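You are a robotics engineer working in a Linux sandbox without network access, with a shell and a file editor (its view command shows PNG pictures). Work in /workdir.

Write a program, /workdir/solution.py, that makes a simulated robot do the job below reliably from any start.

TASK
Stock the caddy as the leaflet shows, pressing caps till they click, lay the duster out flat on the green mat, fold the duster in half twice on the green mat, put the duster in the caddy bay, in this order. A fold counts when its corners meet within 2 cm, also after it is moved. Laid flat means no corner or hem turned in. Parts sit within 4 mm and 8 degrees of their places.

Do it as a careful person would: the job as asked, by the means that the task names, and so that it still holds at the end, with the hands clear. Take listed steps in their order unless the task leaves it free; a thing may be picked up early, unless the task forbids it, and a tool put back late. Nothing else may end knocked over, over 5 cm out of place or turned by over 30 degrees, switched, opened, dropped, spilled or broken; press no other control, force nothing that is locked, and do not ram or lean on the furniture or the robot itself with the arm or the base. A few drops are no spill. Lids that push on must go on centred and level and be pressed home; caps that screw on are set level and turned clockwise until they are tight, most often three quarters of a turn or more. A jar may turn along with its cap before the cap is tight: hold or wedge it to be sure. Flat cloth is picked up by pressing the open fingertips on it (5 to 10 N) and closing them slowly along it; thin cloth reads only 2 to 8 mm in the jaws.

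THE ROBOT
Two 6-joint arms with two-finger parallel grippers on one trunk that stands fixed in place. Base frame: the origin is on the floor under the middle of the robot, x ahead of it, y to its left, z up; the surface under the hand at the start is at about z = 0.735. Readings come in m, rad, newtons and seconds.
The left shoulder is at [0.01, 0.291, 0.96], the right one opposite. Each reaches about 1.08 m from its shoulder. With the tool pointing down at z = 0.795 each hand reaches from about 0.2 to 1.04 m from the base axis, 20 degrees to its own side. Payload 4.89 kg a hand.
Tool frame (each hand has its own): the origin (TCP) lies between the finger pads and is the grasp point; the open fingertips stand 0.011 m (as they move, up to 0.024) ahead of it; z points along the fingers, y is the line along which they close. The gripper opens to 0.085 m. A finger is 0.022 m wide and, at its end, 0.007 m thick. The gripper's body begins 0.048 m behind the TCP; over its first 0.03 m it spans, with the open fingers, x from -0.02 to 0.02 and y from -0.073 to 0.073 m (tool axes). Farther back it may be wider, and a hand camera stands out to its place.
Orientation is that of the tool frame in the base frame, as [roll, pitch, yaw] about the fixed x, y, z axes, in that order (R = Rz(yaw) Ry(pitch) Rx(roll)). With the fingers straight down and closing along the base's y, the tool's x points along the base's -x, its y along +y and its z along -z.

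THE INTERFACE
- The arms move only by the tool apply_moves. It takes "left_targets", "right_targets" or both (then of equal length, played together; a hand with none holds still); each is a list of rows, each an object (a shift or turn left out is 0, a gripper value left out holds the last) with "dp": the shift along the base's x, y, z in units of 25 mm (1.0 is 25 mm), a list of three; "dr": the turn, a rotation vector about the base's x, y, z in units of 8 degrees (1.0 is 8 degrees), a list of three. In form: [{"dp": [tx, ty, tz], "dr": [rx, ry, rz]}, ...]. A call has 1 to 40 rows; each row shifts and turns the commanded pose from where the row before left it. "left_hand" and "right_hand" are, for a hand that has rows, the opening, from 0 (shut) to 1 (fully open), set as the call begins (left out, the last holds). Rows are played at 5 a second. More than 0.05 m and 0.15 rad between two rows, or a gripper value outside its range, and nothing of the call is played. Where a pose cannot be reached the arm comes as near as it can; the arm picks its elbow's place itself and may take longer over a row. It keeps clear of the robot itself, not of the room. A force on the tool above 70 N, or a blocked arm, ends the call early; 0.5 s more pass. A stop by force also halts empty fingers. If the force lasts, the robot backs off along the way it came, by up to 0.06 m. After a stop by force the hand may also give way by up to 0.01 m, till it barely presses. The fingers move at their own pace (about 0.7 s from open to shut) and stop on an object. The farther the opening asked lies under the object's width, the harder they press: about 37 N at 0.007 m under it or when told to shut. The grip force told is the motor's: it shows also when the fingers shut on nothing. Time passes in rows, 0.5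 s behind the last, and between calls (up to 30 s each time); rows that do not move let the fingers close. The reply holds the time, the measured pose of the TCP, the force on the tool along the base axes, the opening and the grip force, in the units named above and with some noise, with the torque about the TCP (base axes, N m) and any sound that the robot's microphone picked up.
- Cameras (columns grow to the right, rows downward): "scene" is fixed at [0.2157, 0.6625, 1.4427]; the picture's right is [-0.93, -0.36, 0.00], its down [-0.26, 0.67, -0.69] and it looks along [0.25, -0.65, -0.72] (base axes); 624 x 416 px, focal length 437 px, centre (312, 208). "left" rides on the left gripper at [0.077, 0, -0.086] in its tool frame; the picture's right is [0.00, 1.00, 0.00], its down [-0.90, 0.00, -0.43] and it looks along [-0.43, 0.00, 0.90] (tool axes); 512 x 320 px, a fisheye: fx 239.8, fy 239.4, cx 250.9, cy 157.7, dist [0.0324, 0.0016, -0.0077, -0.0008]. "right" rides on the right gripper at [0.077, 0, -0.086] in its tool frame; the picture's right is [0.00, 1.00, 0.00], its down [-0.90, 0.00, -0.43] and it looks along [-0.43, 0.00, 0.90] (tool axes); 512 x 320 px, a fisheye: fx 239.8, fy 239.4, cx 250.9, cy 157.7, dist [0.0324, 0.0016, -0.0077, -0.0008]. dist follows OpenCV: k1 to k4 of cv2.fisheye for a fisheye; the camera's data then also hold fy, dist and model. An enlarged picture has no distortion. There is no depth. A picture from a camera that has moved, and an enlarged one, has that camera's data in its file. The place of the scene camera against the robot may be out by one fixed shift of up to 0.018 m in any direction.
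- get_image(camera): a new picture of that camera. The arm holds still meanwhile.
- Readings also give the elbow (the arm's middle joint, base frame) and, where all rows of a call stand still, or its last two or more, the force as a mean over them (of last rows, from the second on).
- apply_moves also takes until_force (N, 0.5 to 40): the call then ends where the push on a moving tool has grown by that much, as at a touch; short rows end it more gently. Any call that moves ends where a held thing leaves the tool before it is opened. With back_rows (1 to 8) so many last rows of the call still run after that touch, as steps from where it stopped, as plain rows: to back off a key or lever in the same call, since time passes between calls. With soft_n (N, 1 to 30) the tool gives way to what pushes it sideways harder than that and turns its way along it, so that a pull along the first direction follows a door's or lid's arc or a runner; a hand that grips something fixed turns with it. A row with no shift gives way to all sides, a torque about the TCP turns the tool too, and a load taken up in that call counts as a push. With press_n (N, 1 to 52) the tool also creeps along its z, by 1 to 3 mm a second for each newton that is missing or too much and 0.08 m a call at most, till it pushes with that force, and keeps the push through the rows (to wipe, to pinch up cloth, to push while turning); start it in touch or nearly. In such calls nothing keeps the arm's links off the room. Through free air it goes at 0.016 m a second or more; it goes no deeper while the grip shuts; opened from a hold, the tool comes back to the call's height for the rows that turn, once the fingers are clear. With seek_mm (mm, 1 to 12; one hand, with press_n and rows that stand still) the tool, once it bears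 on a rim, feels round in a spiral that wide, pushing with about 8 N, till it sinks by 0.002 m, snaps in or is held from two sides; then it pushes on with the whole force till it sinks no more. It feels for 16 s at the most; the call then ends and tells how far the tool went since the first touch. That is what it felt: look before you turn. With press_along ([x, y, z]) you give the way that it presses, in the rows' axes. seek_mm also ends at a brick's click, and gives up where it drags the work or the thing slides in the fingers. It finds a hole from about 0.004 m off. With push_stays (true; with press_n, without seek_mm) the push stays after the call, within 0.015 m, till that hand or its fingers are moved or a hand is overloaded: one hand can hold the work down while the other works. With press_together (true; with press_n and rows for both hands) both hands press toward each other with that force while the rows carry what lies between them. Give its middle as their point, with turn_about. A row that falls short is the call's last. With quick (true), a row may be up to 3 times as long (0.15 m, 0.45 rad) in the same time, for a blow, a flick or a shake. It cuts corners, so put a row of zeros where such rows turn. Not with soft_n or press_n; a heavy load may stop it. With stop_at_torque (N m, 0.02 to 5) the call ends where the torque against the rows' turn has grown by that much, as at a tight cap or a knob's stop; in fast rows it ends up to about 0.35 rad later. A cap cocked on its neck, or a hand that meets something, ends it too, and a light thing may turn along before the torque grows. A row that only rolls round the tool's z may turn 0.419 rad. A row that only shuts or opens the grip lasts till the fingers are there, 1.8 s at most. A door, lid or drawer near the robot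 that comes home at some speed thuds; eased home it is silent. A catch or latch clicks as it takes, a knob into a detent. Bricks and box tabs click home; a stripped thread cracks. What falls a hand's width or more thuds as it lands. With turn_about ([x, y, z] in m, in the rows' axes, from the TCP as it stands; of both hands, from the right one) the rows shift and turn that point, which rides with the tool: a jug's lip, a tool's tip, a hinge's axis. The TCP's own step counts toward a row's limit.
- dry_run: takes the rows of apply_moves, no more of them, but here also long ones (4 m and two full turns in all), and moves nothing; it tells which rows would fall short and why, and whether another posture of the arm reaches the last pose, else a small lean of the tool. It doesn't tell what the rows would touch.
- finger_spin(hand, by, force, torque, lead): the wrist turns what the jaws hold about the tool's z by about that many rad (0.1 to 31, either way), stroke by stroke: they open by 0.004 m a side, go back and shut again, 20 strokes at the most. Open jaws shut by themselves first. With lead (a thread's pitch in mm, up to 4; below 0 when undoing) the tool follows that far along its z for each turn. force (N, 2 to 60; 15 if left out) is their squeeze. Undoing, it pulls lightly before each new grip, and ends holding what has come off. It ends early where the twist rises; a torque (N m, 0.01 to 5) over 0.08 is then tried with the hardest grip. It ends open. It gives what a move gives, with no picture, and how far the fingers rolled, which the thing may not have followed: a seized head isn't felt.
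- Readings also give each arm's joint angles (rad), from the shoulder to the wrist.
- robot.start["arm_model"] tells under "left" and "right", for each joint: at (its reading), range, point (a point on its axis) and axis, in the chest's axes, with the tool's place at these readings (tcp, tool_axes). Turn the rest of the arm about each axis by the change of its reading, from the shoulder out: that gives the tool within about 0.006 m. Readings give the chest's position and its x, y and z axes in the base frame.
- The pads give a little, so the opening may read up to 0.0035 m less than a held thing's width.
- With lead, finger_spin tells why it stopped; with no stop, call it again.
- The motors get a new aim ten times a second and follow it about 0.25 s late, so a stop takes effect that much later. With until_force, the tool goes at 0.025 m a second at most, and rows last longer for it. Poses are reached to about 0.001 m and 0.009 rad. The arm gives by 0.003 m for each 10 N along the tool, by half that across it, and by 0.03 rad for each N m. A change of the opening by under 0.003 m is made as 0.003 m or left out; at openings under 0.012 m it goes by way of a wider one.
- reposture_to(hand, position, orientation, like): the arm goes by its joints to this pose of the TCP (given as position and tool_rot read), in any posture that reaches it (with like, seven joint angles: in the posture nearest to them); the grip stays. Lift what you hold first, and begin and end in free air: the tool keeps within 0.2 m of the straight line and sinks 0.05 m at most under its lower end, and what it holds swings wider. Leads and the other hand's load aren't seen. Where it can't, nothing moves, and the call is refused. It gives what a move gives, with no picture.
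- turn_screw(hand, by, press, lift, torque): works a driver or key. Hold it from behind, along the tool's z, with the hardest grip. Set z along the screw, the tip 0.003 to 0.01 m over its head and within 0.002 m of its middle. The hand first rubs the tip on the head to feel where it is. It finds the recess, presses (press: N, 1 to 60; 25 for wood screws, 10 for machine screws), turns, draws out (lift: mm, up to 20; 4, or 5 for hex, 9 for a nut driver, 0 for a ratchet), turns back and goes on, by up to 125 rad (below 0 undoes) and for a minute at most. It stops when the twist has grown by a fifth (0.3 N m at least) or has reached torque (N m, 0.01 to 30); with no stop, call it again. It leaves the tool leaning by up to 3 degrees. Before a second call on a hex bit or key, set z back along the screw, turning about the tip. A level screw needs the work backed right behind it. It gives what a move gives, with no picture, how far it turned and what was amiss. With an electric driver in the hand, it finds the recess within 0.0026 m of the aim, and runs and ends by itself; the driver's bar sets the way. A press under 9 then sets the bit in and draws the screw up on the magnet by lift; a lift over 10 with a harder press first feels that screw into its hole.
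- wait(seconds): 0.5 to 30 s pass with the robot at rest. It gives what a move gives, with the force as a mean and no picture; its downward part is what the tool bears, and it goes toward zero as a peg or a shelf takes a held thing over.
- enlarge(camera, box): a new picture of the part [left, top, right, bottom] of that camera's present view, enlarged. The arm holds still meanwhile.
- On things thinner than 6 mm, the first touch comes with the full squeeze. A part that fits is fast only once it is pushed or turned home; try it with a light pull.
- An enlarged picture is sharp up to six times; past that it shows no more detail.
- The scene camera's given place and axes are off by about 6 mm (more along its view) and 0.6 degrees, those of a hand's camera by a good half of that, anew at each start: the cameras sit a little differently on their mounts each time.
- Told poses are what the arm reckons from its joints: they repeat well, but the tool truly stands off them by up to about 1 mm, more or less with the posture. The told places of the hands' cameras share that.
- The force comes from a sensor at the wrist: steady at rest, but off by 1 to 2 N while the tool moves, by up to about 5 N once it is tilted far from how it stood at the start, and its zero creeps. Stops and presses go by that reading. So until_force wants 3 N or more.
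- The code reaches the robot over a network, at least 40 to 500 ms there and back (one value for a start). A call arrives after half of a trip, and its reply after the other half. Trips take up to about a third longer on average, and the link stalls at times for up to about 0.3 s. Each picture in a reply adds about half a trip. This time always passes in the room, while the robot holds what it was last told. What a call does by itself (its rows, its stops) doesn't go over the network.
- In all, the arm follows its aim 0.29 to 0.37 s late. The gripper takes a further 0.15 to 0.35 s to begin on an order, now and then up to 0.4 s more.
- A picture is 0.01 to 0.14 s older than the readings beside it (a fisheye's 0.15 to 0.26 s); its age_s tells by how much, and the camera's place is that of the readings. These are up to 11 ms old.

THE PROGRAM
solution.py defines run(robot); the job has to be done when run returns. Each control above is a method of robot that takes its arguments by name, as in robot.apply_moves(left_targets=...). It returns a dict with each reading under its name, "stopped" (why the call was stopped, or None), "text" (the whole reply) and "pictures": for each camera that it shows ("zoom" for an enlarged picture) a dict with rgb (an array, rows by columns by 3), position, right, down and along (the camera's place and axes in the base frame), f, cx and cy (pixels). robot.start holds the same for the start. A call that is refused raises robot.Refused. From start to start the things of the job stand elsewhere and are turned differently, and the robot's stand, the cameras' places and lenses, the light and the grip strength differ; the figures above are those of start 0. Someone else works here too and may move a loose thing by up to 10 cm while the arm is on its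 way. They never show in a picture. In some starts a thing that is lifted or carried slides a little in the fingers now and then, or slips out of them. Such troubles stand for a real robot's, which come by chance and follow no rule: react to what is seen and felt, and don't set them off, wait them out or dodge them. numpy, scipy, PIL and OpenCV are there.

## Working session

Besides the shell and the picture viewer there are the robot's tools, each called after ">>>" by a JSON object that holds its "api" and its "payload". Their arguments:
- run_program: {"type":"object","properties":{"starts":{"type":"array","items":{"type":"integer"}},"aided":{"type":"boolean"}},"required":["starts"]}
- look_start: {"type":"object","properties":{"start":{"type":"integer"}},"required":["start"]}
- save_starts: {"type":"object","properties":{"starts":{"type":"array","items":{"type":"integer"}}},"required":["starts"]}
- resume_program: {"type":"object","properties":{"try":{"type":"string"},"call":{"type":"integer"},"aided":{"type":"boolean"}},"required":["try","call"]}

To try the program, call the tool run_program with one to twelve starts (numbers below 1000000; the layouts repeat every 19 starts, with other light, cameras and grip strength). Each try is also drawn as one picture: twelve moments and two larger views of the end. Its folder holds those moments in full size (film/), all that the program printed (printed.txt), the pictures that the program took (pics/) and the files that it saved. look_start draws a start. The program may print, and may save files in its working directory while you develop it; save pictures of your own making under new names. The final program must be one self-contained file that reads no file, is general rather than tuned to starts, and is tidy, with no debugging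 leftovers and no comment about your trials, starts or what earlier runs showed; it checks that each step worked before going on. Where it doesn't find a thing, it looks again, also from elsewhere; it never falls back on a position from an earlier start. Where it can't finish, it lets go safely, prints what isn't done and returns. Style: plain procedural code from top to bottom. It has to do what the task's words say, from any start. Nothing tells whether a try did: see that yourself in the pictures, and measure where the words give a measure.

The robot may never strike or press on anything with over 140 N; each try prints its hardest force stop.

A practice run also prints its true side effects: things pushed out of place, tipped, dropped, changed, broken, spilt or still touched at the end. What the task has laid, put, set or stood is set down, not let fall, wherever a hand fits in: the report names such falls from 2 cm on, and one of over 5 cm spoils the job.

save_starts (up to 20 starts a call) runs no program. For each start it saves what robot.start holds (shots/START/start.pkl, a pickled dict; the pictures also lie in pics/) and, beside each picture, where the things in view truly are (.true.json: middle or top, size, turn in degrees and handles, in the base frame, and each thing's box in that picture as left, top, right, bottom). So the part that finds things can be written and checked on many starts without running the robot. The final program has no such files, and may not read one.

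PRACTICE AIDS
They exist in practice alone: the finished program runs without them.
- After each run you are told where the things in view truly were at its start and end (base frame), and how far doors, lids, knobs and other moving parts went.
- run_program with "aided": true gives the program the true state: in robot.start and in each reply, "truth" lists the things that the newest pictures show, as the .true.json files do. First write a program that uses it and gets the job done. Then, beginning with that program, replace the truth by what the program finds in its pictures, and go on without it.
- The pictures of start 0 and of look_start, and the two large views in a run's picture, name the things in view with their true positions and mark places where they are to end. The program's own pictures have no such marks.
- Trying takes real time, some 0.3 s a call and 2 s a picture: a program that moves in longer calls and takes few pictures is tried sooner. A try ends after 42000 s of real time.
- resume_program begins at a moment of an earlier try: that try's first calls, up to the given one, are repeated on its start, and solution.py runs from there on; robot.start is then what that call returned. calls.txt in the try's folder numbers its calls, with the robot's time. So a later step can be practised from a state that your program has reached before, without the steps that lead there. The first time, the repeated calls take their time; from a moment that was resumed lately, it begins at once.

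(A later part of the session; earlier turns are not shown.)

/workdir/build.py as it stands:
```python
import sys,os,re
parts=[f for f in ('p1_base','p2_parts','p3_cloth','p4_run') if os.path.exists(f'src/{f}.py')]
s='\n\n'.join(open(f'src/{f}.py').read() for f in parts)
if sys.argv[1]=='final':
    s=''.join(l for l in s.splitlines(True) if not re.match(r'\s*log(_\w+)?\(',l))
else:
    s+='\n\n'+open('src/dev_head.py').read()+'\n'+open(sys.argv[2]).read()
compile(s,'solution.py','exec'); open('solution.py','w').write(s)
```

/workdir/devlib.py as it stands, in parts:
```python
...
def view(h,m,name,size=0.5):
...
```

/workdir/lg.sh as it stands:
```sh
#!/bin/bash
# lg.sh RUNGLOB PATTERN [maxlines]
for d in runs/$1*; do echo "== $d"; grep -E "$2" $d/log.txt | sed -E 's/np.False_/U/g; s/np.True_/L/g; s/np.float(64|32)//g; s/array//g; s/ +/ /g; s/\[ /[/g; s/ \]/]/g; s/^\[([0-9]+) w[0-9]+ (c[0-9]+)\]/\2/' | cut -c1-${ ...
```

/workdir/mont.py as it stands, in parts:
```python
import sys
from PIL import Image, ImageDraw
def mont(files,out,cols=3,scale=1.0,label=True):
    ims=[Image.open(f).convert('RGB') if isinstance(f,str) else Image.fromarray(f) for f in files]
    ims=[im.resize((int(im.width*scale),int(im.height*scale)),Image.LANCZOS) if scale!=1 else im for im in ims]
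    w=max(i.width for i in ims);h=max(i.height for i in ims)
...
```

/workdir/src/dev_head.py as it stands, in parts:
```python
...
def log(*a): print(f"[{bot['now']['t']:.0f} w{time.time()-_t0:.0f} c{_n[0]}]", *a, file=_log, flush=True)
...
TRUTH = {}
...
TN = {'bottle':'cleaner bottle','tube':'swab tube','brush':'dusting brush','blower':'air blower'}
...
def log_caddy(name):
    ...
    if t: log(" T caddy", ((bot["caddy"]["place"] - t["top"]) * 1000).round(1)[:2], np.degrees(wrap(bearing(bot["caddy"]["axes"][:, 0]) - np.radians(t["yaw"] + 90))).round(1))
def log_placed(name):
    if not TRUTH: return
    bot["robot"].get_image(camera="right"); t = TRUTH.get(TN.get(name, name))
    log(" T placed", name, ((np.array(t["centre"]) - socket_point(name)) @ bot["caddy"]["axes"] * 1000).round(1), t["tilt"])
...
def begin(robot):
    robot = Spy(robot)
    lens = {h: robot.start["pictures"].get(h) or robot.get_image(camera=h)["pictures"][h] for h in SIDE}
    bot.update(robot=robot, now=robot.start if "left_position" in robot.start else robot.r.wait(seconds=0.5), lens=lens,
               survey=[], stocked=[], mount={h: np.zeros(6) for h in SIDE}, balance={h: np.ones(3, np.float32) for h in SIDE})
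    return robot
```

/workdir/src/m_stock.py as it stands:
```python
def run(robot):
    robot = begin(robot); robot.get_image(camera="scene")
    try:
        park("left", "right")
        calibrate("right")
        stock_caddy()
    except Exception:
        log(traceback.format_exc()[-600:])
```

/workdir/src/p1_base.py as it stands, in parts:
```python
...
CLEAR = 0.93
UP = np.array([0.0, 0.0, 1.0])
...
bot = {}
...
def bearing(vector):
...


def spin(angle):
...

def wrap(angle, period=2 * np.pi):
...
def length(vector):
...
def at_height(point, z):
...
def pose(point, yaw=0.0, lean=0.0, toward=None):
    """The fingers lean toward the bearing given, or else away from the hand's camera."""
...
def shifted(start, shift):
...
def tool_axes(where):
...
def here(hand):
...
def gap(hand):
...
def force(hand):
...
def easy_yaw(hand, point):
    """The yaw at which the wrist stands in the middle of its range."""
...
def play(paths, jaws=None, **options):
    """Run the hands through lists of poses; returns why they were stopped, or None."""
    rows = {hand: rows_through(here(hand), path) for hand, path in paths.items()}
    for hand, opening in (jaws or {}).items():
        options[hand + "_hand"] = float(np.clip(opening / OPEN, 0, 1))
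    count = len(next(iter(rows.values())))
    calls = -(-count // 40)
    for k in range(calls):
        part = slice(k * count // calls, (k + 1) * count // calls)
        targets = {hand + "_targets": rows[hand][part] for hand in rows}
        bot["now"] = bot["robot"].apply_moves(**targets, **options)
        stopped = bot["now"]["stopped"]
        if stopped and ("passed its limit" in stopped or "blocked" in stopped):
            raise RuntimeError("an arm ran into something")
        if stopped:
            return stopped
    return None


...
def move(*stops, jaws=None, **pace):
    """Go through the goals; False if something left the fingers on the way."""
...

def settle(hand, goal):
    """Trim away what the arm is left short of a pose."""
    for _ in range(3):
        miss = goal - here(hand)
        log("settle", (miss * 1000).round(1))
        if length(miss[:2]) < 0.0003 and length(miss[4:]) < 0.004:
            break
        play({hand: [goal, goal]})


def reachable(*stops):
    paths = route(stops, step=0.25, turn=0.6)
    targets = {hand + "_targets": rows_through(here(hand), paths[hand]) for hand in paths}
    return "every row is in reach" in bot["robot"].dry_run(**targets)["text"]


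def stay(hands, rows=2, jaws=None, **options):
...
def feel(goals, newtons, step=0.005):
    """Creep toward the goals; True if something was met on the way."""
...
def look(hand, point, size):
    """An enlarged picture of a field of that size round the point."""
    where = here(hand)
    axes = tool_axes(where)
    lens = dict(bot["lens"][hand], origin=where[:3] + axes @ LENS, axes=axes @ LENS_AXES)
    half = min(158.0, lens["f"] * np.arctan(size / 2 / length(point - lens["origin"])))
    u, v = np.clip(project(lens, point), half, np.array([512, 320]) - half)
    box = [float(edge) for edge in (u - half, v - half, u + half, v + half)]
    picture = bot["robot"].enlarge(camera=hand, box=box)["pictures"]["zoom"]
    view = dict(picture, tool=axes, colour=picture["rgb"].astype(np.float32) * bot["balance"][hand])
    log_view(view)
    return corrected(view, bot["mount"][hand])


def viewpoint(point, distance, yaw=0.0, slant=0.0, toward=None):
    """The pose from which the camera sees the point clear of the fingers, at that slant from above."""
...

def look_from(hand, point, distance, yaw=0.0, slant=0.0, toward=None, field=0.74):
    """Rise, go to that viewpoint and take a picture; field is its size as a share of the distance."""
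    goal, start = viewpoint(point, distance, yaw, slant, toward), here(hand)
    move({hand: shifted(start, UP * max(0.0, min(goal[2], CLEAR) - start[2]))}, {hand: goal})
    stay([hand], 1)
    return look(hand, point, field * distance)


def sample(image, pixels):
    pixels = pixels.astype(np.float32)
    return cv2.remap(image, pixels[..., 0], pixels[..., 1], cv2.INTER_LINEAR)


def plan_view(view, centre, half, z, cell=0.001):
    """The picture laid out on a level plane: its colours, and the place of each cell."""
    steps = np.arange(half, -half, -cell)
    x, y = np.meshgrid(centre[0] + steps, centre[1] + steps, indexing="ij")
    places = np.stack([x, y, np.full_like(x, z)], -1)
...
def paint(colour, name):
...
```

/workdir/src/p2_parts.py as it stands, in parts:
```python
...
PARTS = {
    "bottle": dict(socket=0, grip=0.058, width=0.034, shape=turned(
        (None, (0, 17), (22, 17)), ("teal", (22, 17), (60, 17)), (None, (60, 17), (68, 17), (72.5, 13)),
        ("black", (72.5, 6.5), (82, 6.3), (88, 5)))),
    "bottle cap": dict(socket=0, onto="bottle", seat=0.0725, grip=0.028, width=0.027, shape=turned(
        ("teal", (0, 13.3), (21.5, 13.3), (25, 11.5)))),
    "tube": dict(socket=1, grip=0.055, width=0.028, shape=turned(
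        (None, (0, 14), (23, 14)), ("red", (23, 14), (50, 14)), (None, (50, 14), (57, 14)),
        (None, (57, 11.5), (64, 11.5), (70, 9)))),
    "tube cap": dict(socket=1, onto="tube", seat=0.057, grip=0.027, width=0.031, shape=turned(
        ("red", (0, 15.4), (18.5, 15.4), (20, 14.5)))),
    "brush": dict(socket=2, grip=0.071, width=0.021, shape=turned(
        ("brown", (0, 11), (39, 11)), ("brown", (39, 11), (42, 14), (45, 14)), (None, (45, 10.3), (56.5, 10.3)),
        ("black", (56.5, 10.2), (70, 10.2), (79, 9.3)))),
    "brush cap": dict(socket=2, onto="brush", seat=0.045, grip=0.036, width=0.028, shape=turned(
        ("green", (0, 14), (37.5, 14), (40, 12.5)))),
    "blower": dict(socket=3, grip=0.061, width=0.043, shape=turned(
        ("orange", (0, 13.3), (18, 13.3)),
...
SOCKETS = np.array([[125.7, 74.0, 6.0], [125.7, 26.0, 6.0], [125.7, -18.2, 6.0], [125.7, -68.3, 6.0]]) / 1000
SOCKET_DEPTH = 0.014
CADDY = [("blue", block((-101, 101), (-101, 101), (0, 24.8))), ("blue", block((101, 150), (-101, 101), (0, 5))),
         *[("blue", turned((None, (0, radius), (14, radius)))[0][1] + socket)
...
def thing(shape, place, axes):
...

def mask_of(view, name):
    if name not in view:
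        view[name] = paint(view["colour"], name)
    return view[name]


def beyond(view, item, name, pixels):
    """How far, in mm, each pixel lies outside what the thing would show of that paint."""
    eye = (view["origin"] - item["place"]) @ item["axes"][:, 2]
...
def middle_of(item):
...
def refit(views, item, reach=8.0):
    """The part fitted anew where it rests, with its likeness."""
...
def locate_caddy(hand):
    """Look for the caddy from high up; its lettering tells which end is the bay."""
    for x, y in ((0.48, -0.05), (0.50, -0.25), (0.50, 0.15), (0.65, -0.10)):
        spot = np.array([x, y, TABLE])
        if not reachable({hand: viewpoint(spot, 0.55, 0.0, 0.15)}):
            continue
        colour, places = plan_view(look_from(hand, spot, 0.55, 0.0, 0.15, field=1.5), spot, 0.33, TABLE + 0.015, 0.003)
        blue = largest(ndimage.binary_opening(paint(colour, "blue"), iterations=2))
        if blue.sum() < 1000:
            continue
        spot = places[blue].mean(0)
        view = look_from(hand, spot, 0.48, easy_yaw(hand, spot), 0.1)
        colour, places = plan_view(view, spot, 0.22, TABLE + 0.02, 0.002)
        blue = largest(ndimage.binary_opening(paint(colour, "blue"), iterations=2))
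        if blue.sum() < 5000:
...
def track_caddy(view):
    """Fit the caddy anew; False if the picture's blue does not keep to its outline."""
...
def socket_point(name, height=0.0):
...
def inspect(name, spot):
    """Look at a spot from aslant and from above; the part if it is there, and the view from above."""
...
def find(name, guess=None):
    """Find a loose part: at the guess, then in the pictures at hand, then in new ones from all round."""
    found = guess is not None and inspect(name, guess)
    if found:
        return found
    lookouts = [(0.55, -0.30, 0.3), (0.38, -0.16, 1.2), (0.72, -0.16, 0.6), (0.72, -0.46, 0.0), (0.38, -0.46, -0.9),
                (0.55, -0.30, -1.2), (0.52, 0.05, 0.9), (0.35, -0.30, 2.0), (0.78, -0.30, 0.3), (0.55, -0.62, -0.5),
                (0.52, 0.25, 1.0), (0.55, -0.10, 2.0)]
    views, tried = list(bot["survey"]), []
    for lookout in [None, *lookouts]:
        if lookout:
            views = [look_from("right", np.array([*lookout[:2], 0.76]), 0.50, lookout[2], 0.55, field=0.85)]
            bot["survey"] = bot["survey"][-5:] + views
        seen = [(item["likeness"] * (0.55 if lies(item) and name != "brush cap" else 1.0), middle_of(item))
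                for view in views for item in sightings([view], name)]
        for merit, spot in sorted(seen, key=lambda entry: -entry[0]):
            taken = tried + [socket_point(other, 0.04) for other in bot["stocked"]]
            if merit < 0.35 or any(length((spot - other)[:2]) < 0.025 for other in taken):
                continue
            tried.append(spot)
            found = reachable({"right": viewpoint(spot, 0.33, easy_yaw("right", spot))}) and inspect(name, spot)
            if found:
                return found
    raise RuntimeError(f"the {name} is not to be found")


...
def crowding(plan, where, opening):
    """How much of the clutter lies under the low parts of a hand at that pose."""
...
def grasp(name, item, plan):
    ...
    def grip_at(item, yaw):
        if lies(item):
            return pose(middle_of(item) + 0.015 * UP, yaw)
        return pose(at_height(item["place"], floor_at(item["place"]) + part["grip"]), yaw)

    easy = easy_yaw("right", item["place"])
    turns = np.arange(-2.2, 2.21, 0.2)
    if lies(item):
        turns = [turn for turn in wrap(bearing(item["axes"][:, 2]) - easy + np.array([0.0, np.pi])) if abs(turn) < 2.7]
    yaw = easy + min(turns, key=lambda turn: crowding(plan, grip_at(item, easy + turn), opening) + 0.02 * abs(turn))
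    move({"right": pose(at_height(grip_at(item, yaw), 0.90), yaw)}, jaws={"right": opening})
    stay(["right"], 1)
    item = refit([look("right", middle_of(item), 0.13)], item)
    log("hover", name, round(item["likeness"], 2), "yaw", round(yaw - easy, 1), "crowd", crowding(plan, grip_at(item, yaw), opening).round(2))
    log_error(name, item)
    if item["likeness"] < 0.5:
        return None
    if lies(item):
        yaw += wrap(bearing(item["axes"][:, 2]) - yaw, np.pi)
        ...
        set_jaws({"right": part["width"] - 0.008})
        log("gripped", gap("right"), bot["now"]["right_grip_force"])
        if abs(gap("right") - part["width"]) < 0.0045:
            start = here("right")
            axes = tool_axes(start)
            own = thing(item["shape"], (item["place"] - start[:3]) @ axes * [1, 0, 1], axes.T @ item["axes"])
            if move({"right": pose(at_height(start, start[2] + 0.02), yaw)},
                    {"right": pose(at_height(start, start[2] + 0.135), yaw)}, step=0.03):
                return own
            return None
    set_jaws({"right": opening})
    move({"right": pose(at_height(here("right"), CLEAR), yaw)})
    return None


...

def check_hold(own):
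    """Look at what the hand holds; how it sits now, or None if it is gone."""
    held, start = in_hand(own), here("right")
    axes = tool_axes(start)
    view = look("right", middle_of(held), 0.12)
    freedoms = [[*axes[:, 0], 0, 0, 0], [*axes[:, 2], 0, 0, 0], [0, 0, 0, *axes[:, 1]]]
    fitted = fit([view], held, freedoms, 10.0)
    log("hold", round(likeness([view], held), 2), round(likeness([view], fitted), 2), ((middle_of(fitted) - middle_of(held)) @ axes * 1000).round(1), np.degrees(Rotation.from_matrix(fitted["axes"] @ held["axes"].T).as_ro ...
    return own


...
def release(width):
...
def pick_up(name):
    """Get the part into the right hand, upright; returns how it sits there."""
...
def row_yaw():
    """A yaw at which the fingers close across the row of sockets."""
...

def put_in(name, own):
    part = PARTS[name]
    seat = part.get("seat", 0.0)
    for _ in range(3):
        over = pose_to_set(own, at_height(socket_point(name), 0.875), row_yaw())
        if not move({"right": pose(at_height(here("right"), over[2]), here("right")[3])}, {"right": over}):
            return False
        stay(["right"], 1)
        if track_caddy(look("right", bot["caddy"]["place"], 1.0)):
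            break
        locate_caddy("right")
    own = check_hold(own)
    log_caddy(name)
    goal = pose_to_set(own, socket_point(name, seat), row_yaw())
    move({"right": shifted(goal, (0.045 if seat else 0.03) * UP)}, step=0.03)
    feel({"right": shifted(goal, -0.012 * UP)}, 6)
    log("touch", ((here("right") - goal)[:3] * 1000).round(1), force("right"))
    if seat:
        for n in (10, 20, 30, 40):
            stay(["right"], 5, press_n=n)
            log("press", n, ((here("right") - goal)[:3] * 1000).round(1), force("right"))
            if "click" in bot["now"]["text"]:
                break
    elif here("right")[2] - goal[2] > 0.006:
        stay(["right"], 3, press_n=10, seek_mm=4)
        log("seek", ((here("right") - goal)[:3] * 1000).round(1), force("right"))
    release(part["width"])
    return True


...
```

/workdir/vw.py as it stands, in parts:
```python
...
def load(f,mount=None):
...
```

```bash
cd /workdir && ./lg.sh 015 . 90
```

```text
== runs/015_start3
c9 caddy [0.4826 -0.1014 0.736] 0.9632107023411371
c21 calibrated right [1. 2.5 -5.7 0.9 0.9 1.3 -2.7 0.4 -0. 8.9 3. -4.7] 0.41
c31 inspect bottle [('bottle', U, (0.71)), ('bottle', L, (0.15)), ('bottle cap', U, (0.25)), ('bottle cap', L, (0.27))]
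c34 hover bottle 0.64 yaw -0.6 crowd 0.0
c34 T err [0.3 -1.4 0.] 0
c37 down ((0.83), ([0.2, 1.2, 0.]))
c38 gripped 0.0325 24.6
c39 STOP stopped in row 5 (right hand): the held thing left the tool; the commanded pose is now the measured one
c45 inspect bottle [('bottle', U, (0.71)), ('bottle', L, (0.15)), ('bottle cap', U, (0.25)), ('bottle cap', L, (0.2))]
c48 hover bottle 0.69 yaw 0.0 crowd 0.01
c48 T err [0.1 -0.6 0.] 0
c51 down ((0.86), ([-0.2, 0.3, 0.]))
c52 gripped 0.0328 24.0
c57 T caddy [-0.1 -1.] 0.4
c58 settle [0.4 -0.2 0.5 -1.4 1.3 -5.8]
c59 settle [0.5 -0.2 -0.3 7.6 -2.5 4.]
c60 settle [-0.7 0.6 0.1 -1.4 1.3 -5.8]
c61 off (0, 0) [-0.6 0.3 21.9] [0.8 -0.2 0.] [0.03 0.11 -0.01]
c62 touch [0.2 0.7 0.3] [-0.6 0.4 2.] [-0.01 -0.05 0.01]
c66 T caddy [-0.1 -1.] 0.4
c67 settle [0.4 -0.3 -0.2 -1.4 -2.8 2.]
c68 settle [-1.1 0.3 0.2 -1.4 1.4 -4.8]
c69 settle [0.4 -0.3 0.2 7.6 -2.5 4.]
c70 off (1.5, 0) [1.2 0.5 22.6] [0.2 -0.1 -0.1] [0. 0.06 -0.01]
c71 touch [1.2 -0.5 0.2] [0. 0.9 1.5] [-0.07 0.02 -0.02]
c75 T caddy [-0.1 -1.] 0.4
c76 settle [0.2 0.1 0.5 -1.4 0.2 1.6]
c76 off (-1.5, 0) [-1.7 -0.1 21.5] [-0.2 0.9 0.4] [-0.12 -0.03 0.]
c77 touch [-1.5 -0.1 13.] [0.1 0.5 -0.2] [-0.05 0. -0.01]
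c78 p6 [-1. -0.3 5.4] [-0.6 0.6 -0.2] [-0.09 -0.06 -0.03]
c79 p12soft [-1. 0.4 -0.2] [1.5 -0.4 9.8] [-0.14 0.12 -0.03]
c83 T caddy [-0.1 0.] 0.4
c84 settle [0.1 -0.3 -0. -1.4 1.5 -3.8]
c85 settle [0.1 -0.2 -0. 7.6 -1.2 5.8]
c86 settle [0.1 -0.1 0.2 -1.4 1.8 -1.8]
c86 off (0, 1.5) [-0.1 1.6 21.8] [0.3 0.7 0.4] [-0.12 0.04 -0.02]
c87 touch [0. 0.9 13.3] [-0.2 0.4 -0.6] [-0.05 -0.03 0.]
c88 p6 [-0.1 0.9 5.3] [0.1 0.5 0.2] [-0.07 0.04 0.]
c89 p12soft [0. 1.3 -0.3] [0.1 -0.9 11.6] [-0.05 0.17 0.03]
c93 T caddy [-0.1 -1.] 0.4
c94 settle [0.1 -0.1 0.4 -1.4 -3.4 -3.2]
c95 settle [-0.1 -0.2 -0.5 -0.4 4.9 -1.2]
c96 settle [0.1 -0.1 -0.3 -1.4 -6.2 6.5]
c97 off (0, -1.5) [0.1 -1.6 22.] [-0.1 0.6 0.1] [-0.1 0. 0.02]
c98 touch [-0.2 -1.3 0.3] [0. 0.8 0.4] [-0.13 0.04 0.01]
c102 T caddy [-0.1 -1.] 0.4
c103 settle [0.2 -0.2 0.3 -1.4 -0.2 -1.6]
c103 off (3, 0) [2.8 0.2 21.7] [-0.2 0.3 -0.5] [-0.05 0. 0.01]
c104 touch [2.5 1. 15.2] [-1.5 0.9 0.7] [-0.09 -0.04 0.]
c105 p6 [2.4 0.1 14.5] [-5.1 -0.4 6.3] [-0.17 0.05 0.]
c106 p12soft [0.9 -0.1 4.2] [0.1 0.7 -0.6] [-0.11 0.01 0.01]
c110 T caddy [-0.1 -1.] 0.4
c111 settle [-0.2 -0.2 -0.3 0.6 1.8 -1.8]
c111 off (0, -3) [0.2 -2.8 22.3] [0.5 0.3 -0.2] [-0.04 0.08 -0.01]
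c112 touch [0.7 -2.7 13.5] [0.7 0.7 0.] [0.01 0.12 -0.01]
c113 p6 [0.3 -2.2 8.5] [-0.9 3.4 0.4] [0.07 0.03 0.01]
c114 p12soft [0.3 -1.5 -0.2] [-0.6 0.4 9.6] [-0.01 -0.09 0.]
c117 T placed bottle [-1.9 -0. 43.6] 1
c124 inspect bottle cap [('bottle cap', U, (0.93)), ('bottle cap', L, (0.81))]
c127 hover bottle cap 0.86 yaw 0.8 crowd 0.0
c127 T err [0. 0.8 0.5] 0
c130 down ((0.93), ([0.3, 0.1, 0.]))
c131 gripped 0.0267 25.7
c136 touch [0.7 0. 0.4] [-0.4 -0.1 2.3] [-0.04 -0.04 -0.03]
c140 T placed bottle cap [-0.4 -0.7 85.6] 1
c141 touch [-0.2 0.4 1.] [0.5 1.1 1.7] [-0.11 0.1 -0.01]
c142 press 10 [0.1 0.6 0.2] [-0.8 1.7 8.6] [-0.15 0.06 0.] []
c143 TXT heard: snap
c143 press 20 [0. 0.4 -1.1] [-1.8 1.8 19.] [-0.08 0.08 0.01] []
c144 press 30 [0.2 1.2 -1.2] [-3.1 -0.3 28.4] [-0.08 0.15 0.01] []
c145 press 40 [0.4 1.7 -1.3] [-4.6 -1.2 39.9] [-0.19 0.23 -0.01] []
c146 press 50 [1. 1.6 -1.4] [-7.3 -1.7 51.3] [-0.16 0.37 0.] []
c149 T placed bottle cap [-0.4 -0.7 84.6] 1
```

```bash
cd /workdir
python3 -c "
from vw import *
ims=[load(f'runs/{r}/views/{c:03d}.pkl')['rgb'] for r,c in (('014_start0',37),('014_start0',42),('014_start0',43),('014_start0',67),('014_start7',37),('014_start7',42),('014_start7',43),('015_start3',130))]
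mont(ims,'v/a.png',4,0.7)"
```

```text
(no output)
```

View /workdir/v/a.png

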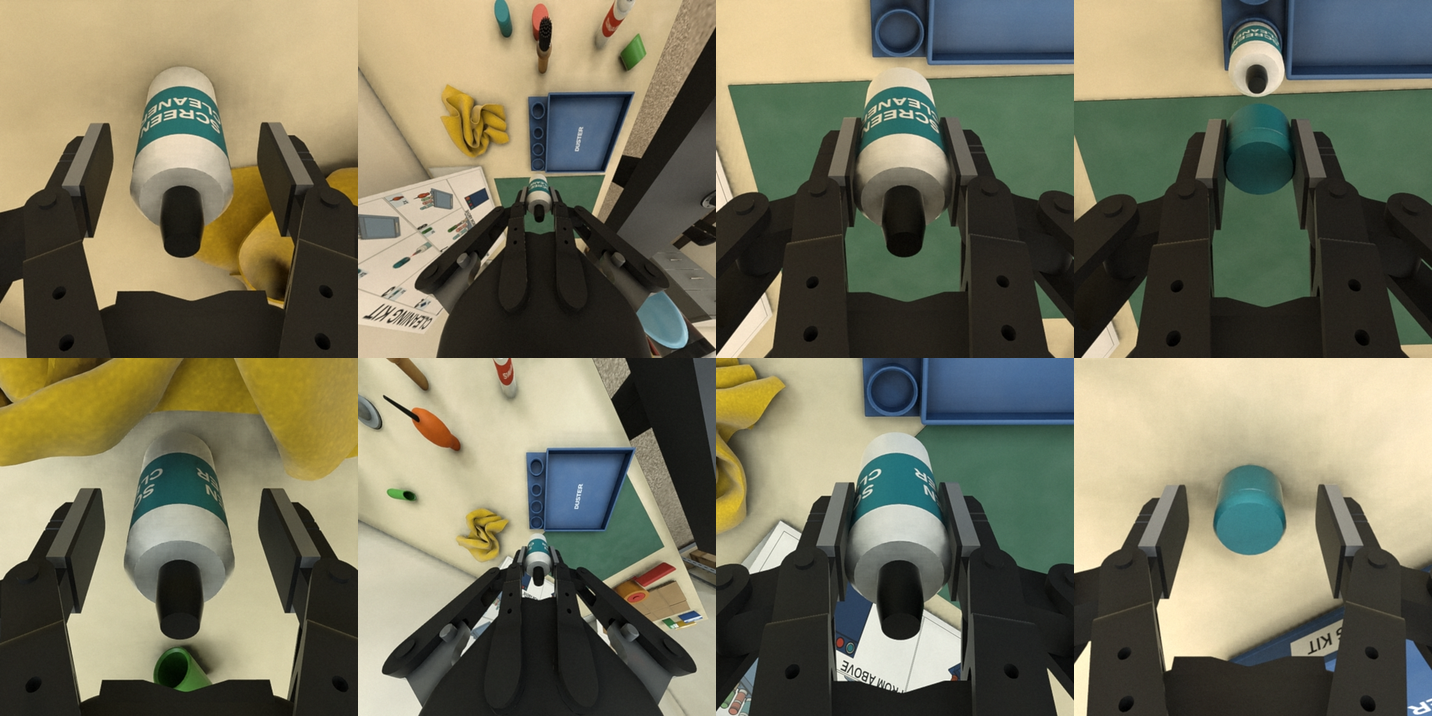

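```bash
cd /workdir && python3 - <<'EOF'
s=open('src/p1_base.py').read()
a=s.index('def settle('); b=s.index('def reachable(')
s=s[:a]+s[b:]
s=s.replace('''        stopped = bot["now"]["stopped"]
''','''        bot["clicks"] += sum(line.startswith("heard") and ("snap" in line or "click" in line)
                             for line in bot["now"]["text"].splitlines())
        stopped = bot["now"]["stopped"]
''')
s=s.replace('view = dict(picture, tool=axes, ','view = dict(picture, tool=axes, size=size, ')
a=s.index('def look_from('); b=s.index('def sample(')
s=s[:a]+'''def look_from(hand, point, distance, yaw=0.0, slant=0.0, toward=None, field=0.74):
    """Rise, go to that viewpoint or one like it that is in reach, and take a picture.

    field is the picture's size as a share of the distance."""
    start = here(hand)
    risen = shifted(start, UP * max(0.0, CLEAR - start[2]))
    goals = [viewpoint(point, distance, yaw + turn, slant * share, toward)
             for share in (1.0, 0.6) for turn in (0.0, 0.7, -0.7, 1.4, -1.4)]
    goals += [viewpoint(point, distance, yaw, slant + more) for more in (0.3, 0.6)]
    goal = next((goal for goal in goals if reachable({hand: risen}, {hand: goal})), None)
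    if goal is not None:
        move({hand: risen}, {hand: goal})
        stay([hand], 1)
    return look(hand, point, field * distance)


'''+s[b:]
open('src/p1_base.py','w').write(s)

s=open('src/p2_parts.py').read()
s=s.replace('''    if name not in view:
        view[name] = paint(view["colour"], name)
''','''    if name not in view:
        view[name] = paint(view["colour"], name)
        if name in ("teal", "red"):
            across = 1 + 2 * round(0.0012 * len(view[name]) / view["size"])
            brush = cv2.getStructuringElement(cv2.MORPH_ELLIPSE, (across, across))
            view[name] = cv2.morphologyEx(view[name].astype(np.uint8), cv2.MORPH_CLOSE, brush) > 0
''').replace('def mask_of(view, name):\n','def mask_of(view, name):\n    """Where the picture shows that paint; the lettering on the labels is filled in."""\n')
s=s.replace('''        if not reachable({hand: viewpoint(spot, 0.55, 0.0, 0.15)}):
            continue
''','')
s=s.replace('''found = reachable({"right": viewpoint(spot, 0.33, easy_yaw("right", spot))}) and inspect(name, spot)''','''found = spot[0] > 0.15 and length(spot[:2] - [0.06, -0.42]) < 0.92 and inspect(name, spot)''')
s=s.replace('''    yaw = easy + min(turns, key=lambda turn: crowding(plan, grip_at(item, easy + turn), opening) + 0.02 * abs(turn))
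''','''    turns = sorted(turns, key=lambda turn: crowding(plan, grip_at(item, easy + turn), opening) + 0.05 * abs(turn))
    yaw = next((easy + turn for turn in turns
                if reachable(*({"right": shifted(grip_at(item, easy + turn), rise * UP)} for rise in (0.14, 0.07, 0.0)))), None)
    if yaw is None:
        raise RuntimeError(f"the {name} is out of reach")
''')
s=s.replace('''    return own


def pose_to_set''','''    log_held(name, held)
    return own


def pose_to_set''').replace('def check_hold(own)','def check_hold(name, own)')
a=s.index('def put_in(')
s=s[:a]+'''def hover_over_socket(name, own):
    """Carry the part over its socket and see where the caddy is now; False if the part is lost on the way."""
    for _ in range(3):
        start = here("right")
        over = pose_to_set(own, at_height(socket_point(name), 0.875), row_yaw())
        if not move({"right": shifted(start, UP * max(0.0, over[2] - start[2]))}, {"right": over}, ease=0.3):
            return False
        stay(["right"], 1)
        if track_caddy(look("right", bot["caddy"]["place"], 1.0)):
            return True
        locate_caddy("right")
    raise RuntimeError("the caddy can't be made out")


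def put_in(name, own):
    """Set the held part into its socket, or the held cap onto its part."""
    part = PARTS[name]
    seat = part.get("seat", 0.0)
    for aside in ((0.0, 0.0), (0.0, 0.0), (0.003, 0.0), (-0.003, 0.0), (0.0, 0.003), (0.0, -0.003)):
        own = hover_over_socket(name, own) and check_hold(name, own)
        if not own:
            return False
        log_caddy(name)
        goal = pose_to_set(own, socket_point(name, seat) + spin(row_yaw()) @ [*aside, 0.0], row_yaw())
        if not move({"right": shifted(goal, (part["lead"] + 0.012) * UP)}, step=0.03):
            return False
        feel({"right": shifted(goal, -0.004 * UP)}, 4)
        log("touch", ((here("right") - goal)[:3] * 1000).round(1), force("right"))
        for _ in range(5):
            before = here("right")[2]
            if before - goal[2] < 0.002 or gap("right") < 0.01:
                break
            stay(["right"], 4, press_n=10, soft_n=1)
            log("ease", ((here("right") - goal)[:3] * 1000).round(1), force("right"))
            if before - here("right")[2] < 0.0003:
                break
        if gap("right") < 0.01:
            return False
        if here("right")[2] - goal[2] < 0.45 * part["lead"]:
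            release(part["width"])
            return True
    raise RuntimeError(f"the {name} won't go into its place")


def press_cap(name):
    """Push on the cap's top with the shut fingertips, harder each time, until it clicks."""
    top = pose(socket_point(name, PARTS[name]["seat"] + PARTS[name]["shape"][-1][1][:, 2].max() + 0.024), row_yaw())
    move({"right": shifted(top, 0.05 * UP)}, {"right": shifted(top, 0.014 * UP)}, jaws={"right": 0.006}, step=0.03)
    clicks = bot["clicks"]
    feel({"right": shifted(top, -0.006 * UP)}, 4)
    for newtons in (15, 25, 35, 45, 52, 52):
        if bot["clicks"] > clicks or here("right")[2] < top[2] - 0.005:
            break
        stay(["right"], 5, press_n=newtons)
        log("press", newtons, ((here("right") - top)[:3] * 1000).round(1), force("right"))
    move({"right": shifted(here("right"), 0.05 * UP)}, step=0.03)


def in_place(name):
    """Look across the row of sockets: does the part stand in its place?"""
    part = PARTS[name]
    easy = easy_yaw("right", bot["caddy"]["place"])
    across = easy + wrap(bearing(bot["caddy"]["axes"][:, 0]) - easy, np.pi)
    look_from("right", socket_point(name, 0.04), 0.30, across, 0.5, field=0.1)
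    if not track_caddy(look("right", bot["caddy"]["place"], 1.0)):
        locate_caddy("right")
        look_from("right", socket_point(name, 0.04), 0.30, across, 0.5, field=0.1)
    expected = thing(part["shape"], socket_point(name, part.get("seat", 0.0)), bot["caddy"]["axes"])
    view = look("right", middle_of(expected), 0.14)
    seen = refit([view], expected)
    log("in place?", name, round(seen["likeness"], 2), ((seen["place"] - expected["place"]) * 1000).round(1))
    return seen["likeness"] > 0.5 and length(seen["place"] - expected["place"]) < 0.004


def stock_caddy():
    for name, part in PARTS.items():
        for _ in range(6):
            own = pick_up(name)
            clicks = bot["clicks"]
            if put_in(name, own) and in_place(name):
                break
        else:
            raise RuntimeError(f"the {name} is not in its place")
        if "onto" in part:
            press_cap(name)
            if bot["clicks"] == clicks:
                log("NO CLICK")
        bot["stocked"].append(name)
        log_placed(name)
'''
for n,l in (('"bottle": dict(socket=0,',0.014),('"tube": dict(socket=1,',0.014),('"brush": dict(socket=2,',0.014),('"blower": dict(socket=3,',0.014),('"bottle cap": dict(socket=0,',0.016),('"tube cap": dict(socket=1,',0.013),('"brush cap": dict(socket=2,',0.035)):
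    s=s.replace(n,n+f' lead={l},')
s=s.replace('SOCKET_DEPTH = 0.014\n','')
open('src/p2_parts.py','w').write(s)
s=open('src/dev_head.py').read()
s=s.replace('survey=[],','survey=[], clicks=0,').replace('def log_placed','''def log_held(name, held):
    t = TRUTH.get(TN.get(name, name))
    if t: log(" T held", ((np.array(t["centre"]) - middle_of(held)) @ tool_axes(here("right")) * 1000).round(1), t["tilt"])
def log_placed''')
open('src/dev_head.py','w').write(s)
EOF
python3 build.py dev src/m_stock.py
```

```text
(no output)
```

>>> {"api": "run_program", "payload": {"starts": [0,3,7,10], "aided": true}}

```text
start 0: the program ran to its end; ended at 308 s after 235 calls; force stops 0; side effects: kit brush is still touched; picture: runs/016_start0/film.png
truly, at the start (base frame, m): cleaning caddy middle [0.417, -0.156, 0.748], turned -88.0 degrees; cleaner bottle middle [0.706, -0.31, 0.779], turned -120.0 degrees; swab tube middle [0.391, -0.35, 0.77], turned -94.0 degrees; dusting brush middle [0.513, -0.306, 0.775], turned -5.0 degrees; air blower middle [0.398, -0.481, 0.787], turned 50.0 degrees; bottle cap middle [0.591, -0.359, 0.747], turned 0.0 degrees; tube cap middle [0.521, -0.357, 0.745], turned -156.0 degrees; brush cap middle [0.323, -0.324, 0.749], turned 140.0 degrees; duster middle [0.694, -0.178, 0.755], its own corners [[0.612, -0.231, 0.739], [0.607, -0.146, 0.741], [0.744, -0.201, 0.755], [0.746, -0.27, 0.736]], 21% lying open; green mat top [0.458, 0.171, 0.737], turned -86.0 degrees; caddy bay top [0.393, -0.156, 0.741], turned -88.0 degrees; radio housing middle [0.563, -0.574, 0.795], turned -86.0 degrees; short antenna middle [0.628, -0.499, 0.784], turned 94.0 degrees; channel knob middle [0.46, -0.531, 0.745], turned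 94.0 degrees; antenna holder middle [0.628, -0.499, 0.747], turned -86.0 degrees; volume knob middle [0.435, -0.612, 0.743], turned 94.0 degrees
truly, at the end (base frame, m): cleaning caddy middle [0.417, -0.156, 0.748], turned -88.0 degrees; cleaner bottle middle [0.516, -0.078, 0.785], turned -78.0 degrees; swab tube middle [0.518, -0.126, 0.776], turned 12.0 degrees; dusting brush middle [0.426, -0.154, 1.107], turned 73.0 degrees; air blower middle [0.398, -0.481, 0.787], turned 50.0 degrees; bottle cap middle [0.516, -0.078, 0.826], turned 70.0 degrees; tube cap middle [0.518, -0.126, 0.807], turned -135.0 degrees; brush cap middle [0.323, -0.324, 0.749], turned 140.0 degrees; duster middle [0.694, -0.178, 0.755], its own corners [[0.612, -0.231, 0.739], [0.607, -0.146, 0.741], [0.744, -0.201, 0.755], [0.746, -0.27, 0.736]], 21% lying open; green mat top [0.458, 0.171, 0.737], turned -86.0 degrees; caddy bay top [0.393, -0.157, 0.741], turned -88.0 degrees; red tape gun middle [0.407, 0.482, 0.764], turned 14.0 degrees; spares carton right top flap middle [0.468, 0.703, 0.74], turned to -0.0 degrees (shut 90.0, open 0.0); spares carton right wall middle [0.378, 0.697, 0.74], turned to 2.0 degrees (shut 90.0, open 0.0); spares carton back top flap middle [0.47, 0.738, 0.747], turned to 0.0 degrees (shut 90.0, open 0.0); spares carton back wall middle [0.376, 0.732, 0.747], turned to 178.0 degrees (shut 90.0, open 0.0)
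truly, parts that move: spares carton right top flap turns from 90 (shut) to 0 (open) degrees: -0 at the start, -0 to -0 on the way, -0 at the end; spares carton right wall turns from 90 (shut) to 0 (open) degrees: 2 at the start, 2 to 2 on the way, 2 at the end; spares carton back top flap turns from 90 (shut) to 0 (open) degrees: 0 at the start, 0 to 0 on the way, 0 at the end; spares carton back wall turns from 90 (shut) to 0 (open) degrees: 178 at the start, 178 to 178 on the way, 178 at the end

start 3: the program ran to its end; ended at 78 s after 80 calls; force stops 0; side effects: kit bottle is still touched; picture: runs/016_start3/film.png
truly, at the start (base frame, m): cleaning caddy middle [0.483, -0.076, 0.749], turned -8.0 degrees; cleaner bottle middle [0.679, -0.266, 0.779], turned 90.0 degrees; swab tube middle [0.621, -0.363, 0.77], turned -79.0 degrees; dusting brush middle [0.394, -0.436, 0.775], turned -48.0 degrees; air blower middle [0.46, -0.406, 0.787], turned -134.0 degrees; bottle cap middle [0.475, -0.286, 0.747], turned 101.0 degrees; tube cap middle [0.686, -0.358, 0.745], turned 106.0 degrees; brush cap middle [0.829, -0.255, 0.749], turned -89.0 degrees; duster middle [0.73, -0.116, 0.755], its own corners [[0.672, -0.162, 0.736], [0.645, -0.092, 0.756], [0.816, -0.084, 0.736], [0.798, -0.168, 0.743]], 23% lying open; green mat top [0.505, 0.19, 0.737], turned -84.0 degrees; caddy bay top [0.48, -0.1, 0.742], turned -8.0 degrees; channel knob middle [0.536, -0.51, 0.745], turned 96.0 degrees; radio housing middle [0.641, -0.549, 0.795], turned -84.0 degrees; short antenna middle [0.703, -0.472, 0.784], turned 96.0 degrees; volume knob middle [0.515, -0.593, 0.743], turned 96.0 degrees; antenna holder middle [0.703, -0.472, 0.747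], turned -84.0 degrees
truly, at the end (base frame, m): cleaning caddy middle [0.483, -0.076, 0.749], turned -8.0 degrees; cleaner bottle middle [0.507, -0.069, 1.124], turned 110.0 degrees; swab tube middle [0.621, -0.363, 0.77], turned -79.0 degrees; dusting brush middle [0.394, -0.436, 0.775], turned -48.0 degrees; air blower middle [0.46, -0.406, 0.787], turned -134.0 degrees; bottle cap middle [0.475, -0.286, 0.747], turned 101.0 degrees; tube cap middle [0.686, -0.358, 0.745], turned 106.0 degrees; brush cap middle [0.829, -0.255, 0.749], turned -89.0 degrees; duster middle [0.73, -0.116, 0.755], its own corners [[0.672, -0.162, 0.736], [0.645, -0.092, 0.756], [0.816, -0.084, 0.736], [0.798, -0.168, 0.743]], 23% lying open; green mat top [0.505, 0.19, 0.737], turned -84.0 degrees; caddy bay top [0.48, -0.1, 0.742], turned -8.0 degrees; red tape gun middle [0.441, 0.499, 0.764], turned 16.0 degrees; spares carton right wall middle [0.403, 0.712, 0.74], turned to 2.0 degrees (shut 90.0, open 0.0); spares carton right top flap middle [0.493, 0.722, 0.74], turned to -0.0 degrees (shut 90.0, open 0.0); spares carton back wall middle [0.4, 0.747, 0.747], turned to 178.0 degrees (shut 90.0, open 0.0); spares carton back top flap middle [0.493, 0.758, 0.747], turned to 0.0 degrees (shut 90.0, open 0.0)
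truly, parts that move: spares carton right wall turns from 90 (shut) to 0 (open) degrees: 2 at the start, 2 to 2 on the way, 2 at the end; spares carton right top flap turns from 90 (shut) to 0 (open) degrees: -0 at the start, -0 to -0 on the way, -0 at the end; spares carton back wall turns from 90 (shut) to 0 (open) degrees: 178 at the start, 178 to 178 on the way, 178 at the end; spares carton back top flap turns from 90 (shut) to 0 (open) degrees: 0 at the start, 0 to 0 on the way, 0 at the end

start 7: the program ran to its end; ended at 133 s after 112 calls; force stops 0; side effects: none; picture: runs/016_start7/film.png
truly, at the start (base frame, m): cleaning caddy middle [0.384, -0.002, 0.749], turned -139.0 degrees; cleaner bottle middle [0.674, -0.213, 0.779], turned -175.0 degrees; swab tube middle [0.334, -0.25, 0.77], turned 103.0 degrees; dusting brush middle [0.44, -0.383, 0.775], turned 88.0 degrees; air blower middle [0.49, -0.305, 0.787], turned -16.0 degrees; bottle cap middle [0.261, -0.252, 0.747], turned 122.0 degrees; tube cap middle [0.351, -0.376, 0.745], turned 124.0 degrees; brush cap middle [0.694, -0.37, 0.749], turned 123.0 degrees; duster middle [0.668, -0.136, 0.751], its own corners [[0.597, -0.162, 0.736], [0.562, -0.099, 0.748], [0.751, -0.135, 0.736], [0.731, -0.206, 0.736]], 27% lying open; green mat top [0.455, 0.22, 0.737], turned -91.0 degrees; caddy bay top [0.368, 0.016, 0.742], turned -139.0 degrees; short antenna middle [0.564, -0.463, 0.784], turned 89.0 degrees; antenna holder middle [0.564, -0.463, 0.747], turned -91.0 degrees; radio housing middle [0.493, -0.531, 0.795], turned -91.0 degrees; leaflet middle [0.787, 0.184, 0.868], turned -90.0 degrees; channel knob middle [0.394, -0.479, 0.745], turned 89.0 degrees
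truly, at the end (base frame, m): cleaning caddy middle [0.384, -0.002, 0.749], turned -139.0 degrees; cleaner bottle middle [0.507, -0.029, 0.785], turned -55.0 degrees; swab tube middle [0.334, -0.25, 0.77], turned 103.0 degrees; dusting brush middle [0.44, -0.383, 0.775], turned 88.0 degrees; air blower middle [0.49, -0.305, 0.787], turned -16.0 degrees; bottle cap middle [0.261, -0.252, 0.747], turned 122.0 degrees; tube cap middle [0.351, -0.376, 0.745], turned 124.0 degrees; brush cap middle [0.694, -0.37, 0.749], turned 123.0 degrees; duster middle [0.668, -0.136, 0.751], its own corners [[0.597, -0.162, 0.736], [0.562, -0.099, 0.748], [0.751, -0.135, 0.736], [0.731, -0.206, 0.736]], 27% lying open; green mat top [0.455, 0.22, 0.737], turned -91.0 degrees; caddy bay top [0.368, 0.016, 0.742], turned -139.0 degrees; red tape gun middle [0.432, 0.535, 0.764], turned 9.0 degrees; channel knob middle [0.394, -0.479, 0.745], turned 89.0 degrees; short antenna middle [0.564, -0.463, 0.784], turned 89.0 degrees; radio housing middle [0.493, -0.531, 0.795], turned -91.0 degrees; spares carton right wall middle [0.423, 0.751, 0.74], turned to 2.0 degrees (shut 90.0, open 0.0)
truly, parts that move: spares carton right wall turns from 90 (shut) to 0 (open) degrees: 2 at the start, 2 to 2 on the way, 2 at the end; spares carton right top flap turns from 90 (shut) to 0 (open) degrees: -0 at the start, -0 to -0 on the way, -0 at the end; spares carton back wall turns from 90 (shut) to 0 (open) degrees: 178 at the start, 178 to 178 on the way, 178 at the end; spares carton back top flap turns from 90 (shut) to 0 (open) degrees: 0 at the start, 0 to 0 on the way, 0 at the end

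start 10: the program ran to its end; ended at 299 s after 219 calls; force stops 0; side effects: kit brush is still touched; picture: runs/016_start10/film.png
truly, at the start (base frame, m): cleaning caddy middle [0.559, -0.126, 0.749], turned -173.0 degrees; cleaner bottle middle [0.831, -0.364, 0.779], turned -97.0 degrees; swab tube middle [0.428, -0.458, 0.77], turned 99.0 degrees; dusting brush middle [0.749, -0.344, 0.775], turned 35.0 degrees; air blower middle [0.669, -0.457, 0.787], turned 7.0 degrees; bottle cap middle [0.688, -0.343, 0.747], turned 108.0 degrees; tube cap middle [0.62, -0.521, 0.745], turned -6.0 degrees; brush cap middle [0.437, -0.565, 0.749], turned 157.0 degrees; duster middle [0.78, -0.197, 0.755], its own corners [[0.716, -0.236, 0.736], [0.698, -0.163, 0.756], [0.869, -0.175, 0.736], [0.841, -0.257, 0.743]], 23% lying open; green mat top [0.593, 0.134, 0.737], turned -91.0 degrees; caddy bay top [0.556, -0.102, 0.742], turned -173.0 degrees; channel knob middle [0.541, -0.566, 0.745], turned 89.0 degrees; radio housing middle [0.64, -0.617, 0.795], turned -91.0 degrees; short antenna middle [0.711, -0.548, 0.784], turned 89.0 degrees; volume knob middle [0.51, -0.646, 0.743], turned 89.0 degrees; antenna holder middle [0.711, -0.548, 0.747], turned -91.0 degrees
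truly, at the end (base frame, m): cleaning caddy middle [0.559, -0.126, 0.749], turned -173.0 degrees; cleaner bottle middle [0.645, -0.218, 0.785], turned -84.0 degrees; swab tube middle [0.597, -0.223, 0.776], turned 133.0 degrees; dusting brush middle [0.576, -0.112, 1.107], turned 58.0 degrees; air blower middle [0.669, -0.457, 0.787], turned 7.0 degrees; bottle cap middle [0.645, -0.219, 0.826], turned 119.0 degrees; tube cap middle [0.597, -0.224, 0.807], turned 82.0 degrees; brush cap middle [0.437, -0.565, 0.749], turned 157.0 degrees; duster middle [0.78, -0.197, 0.755], its own corners [[0.716, -0.236, 0.736], [0.698, -0.163, 0.756], [0.869, -0.175, 0.736], [0.841, -0.257, 0.743]], 23% lying open; green mat top [0.593, 0.134, 0.737], turned -91.0 degrees; caddy bay top [0.556, -0.102, 0.742], turned -173.0 degrees; spares carton right bottom flap middle [0.463, 0.665, 0.74], turned to -0.0 degrees (shut 90.0, open 0.0); spares carton back bottom flap middle [0.46, 0.7, 0.747], turned to 0.0 degrees (shut 90.0, open 0.0); spares carton right wall middle [0.553, 0.664, 0.74], turned to 2.0 degrees (shut 90.0, open 0.0); red tape gun middle [0.565, 0.448, 0.764], turned 9.0 degrees; spares carton back wall middle [0.554, 0.699, 0.747], turned to 178.0 degrees (shut 90.0, open 0.0)
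truly, parts that move: spares carton right bottom flap turns from 90 (shut) to 0 (open) degrees: -0 at the start, -0 to -0 on the way, -0 at the end; spares carton back bottom flap turns from 90 (shut) to 0 (open) degrees: 0 at the start, 0 to 0 on the way, 0 at the end; spares carton right wall turns from 90 (shut) to 0 (open) degrees: 2 at the start, 2 to 2 on the way, 2 at the end; spares carton back wall turns from 90 (shut) to 0 (open) degrees: 178 at the start, 178 to 178 on the way, 178 at the end
```

```bash
cd /workdir; ./lg.sh 016 'STOP|TXT|hold|T held|touch|in place|placed|Error|NO CL|laid|leant|regrip|stood|end ' 46
```

```text
== runs/016_start0
c51 hold 0.72 0.77 [2.1 0. -6.2] -3.4 0.0327
c51 T held [0.1 -0.1 0.1] 0
c53 touch [0.2 0.1 3.1] [0. -0.1 1.4]
c62 in place? bottle 0.89 [0.1 0.8 0.]
c63 T placed bottle [0.4 0.3 43.6] 0
c84 hold 0.83 0.89 [0.2 -0. -3.2] 17.5 0.0267
c84 T held [0.3 0.1 -0.] 0
c86 touch [0.1 0.1 0.4] [0.1 -0.4 1.2]
c94 in place? bottle cap 0.97 [1.4 1.4 0.]
c98 TXT heard: snap
c100 T placed bottle cap [1.1 0.7 84.6] 0
c137 hold 0.82 0.82 [9.6 0. -18.2] -6.3 0.0276
c137 T held [0.3 0.2 2.8] 0
c139 touch [0.3 0.5 2.3] [0.2 -0.2 0.5]
c148 in place? tube 0.85 [0.4 -0.4 0.]
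c149 T placed tube [0.9 -1.3 34.8] 0
c170 hold 0.88 0.93 [7.8 0. -10.1] -25.3 0.0309
c170 T held [1.1 -0.5 -0.6] 0
c172 touch [-0.2 0.4 0.3] [-0.5 0.7 1.6]
c180 in place? tube cap 0.91 [1.2 0. 0.]
c183 TXT heard: snap
c185 T placed tube cap [1.3 -0.1 65.8] 0
 own = hover_over_socket(name, own) and check_hold(name, own)
 raise RuntimeError("the caddy can't be made out")
RuntimeError: the caddy can't be made out
== runs/016_start10
c52 hold 0.89 0.93 [-0.8 0. 0.2] -1.8 0.0329
c52 T held [-0.6 -0.2 -0.1] 0
c54 touch [0.1 0. 1.1] [0.4 -0.1 1.1]
c62 in place? bottle 0.77 [-0.2 -1.7 0.]
c63 T placed bottle [2.1 -0.6 44.7] 1
c84 hold 0.93 0.94 [3. 0. -2.8] -9.7 0.0269
c84 T held [-0.6 0.4 0.6] 0
c86 touch [0.4 0.3 2.2] [0.6 -0.2 1.]
c95 in place? bottle cap 0.91 [-0.8 0.1 0.]
c99 TXT heard: snap
c101 T placed bottle cap [1.2 0.1 85.7] 1
c122 hold 0.9 0.94 [4.3 0. -7.4] -3.8 0.0276
c122 T held [-0.1 -0.5 -0.2] 0
c124 touch [0.6 -0.1 0.7] [0.3 0.1 0.9]
c132 in place? tube 0.93 [0.2 -1.2 0.]
c133 T placed tube [0.6 0.4 35.6] 1
c154 hold 0.88 0.94 [6.1 -0. -4.6] -23.5 0.0304
c154 T held [0.8 -0. -0.] 0
c156 touch [0.7 0.5 1.2] [0.1 -0.1 2.2]
c164 in place? tube cap 0.91 [-0.6 -0.3 0.]
c167 TXT heard: snap
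c169 T placed tube cap [1.3 -0.6 66.7] 1
 own = hover_over_socket(name, own) and check_hold(name, own)
 raise RuntimeError("the caddy can't be made out")
RuntimeError: the caddy can't be made out
== runs/016_start3
 own = hover_over_socket(name, own) and check_hold(name, own)
 raise RuntimeError("the caddy can't be made out")
RuntimeError: the caddy can't be made out
== runs/016_start7
c51 hold 0.9 0.94 [-0.4 0. -0.2] -2.3 0.0328
c51 T held [-1.4 0. 0.6] 0
c53 touch [0.1 0.6 14.3] [0.2 0.8 -1.]
c62 in place? bottle 0.84 [0.9 -1.6 0.]
c63 T placed bottle [1.9 0.7 44.8] 1
 raise RuntimeError(f"the {name} is out of reach")
RuntimeError: the bottle cap is out of reach
```

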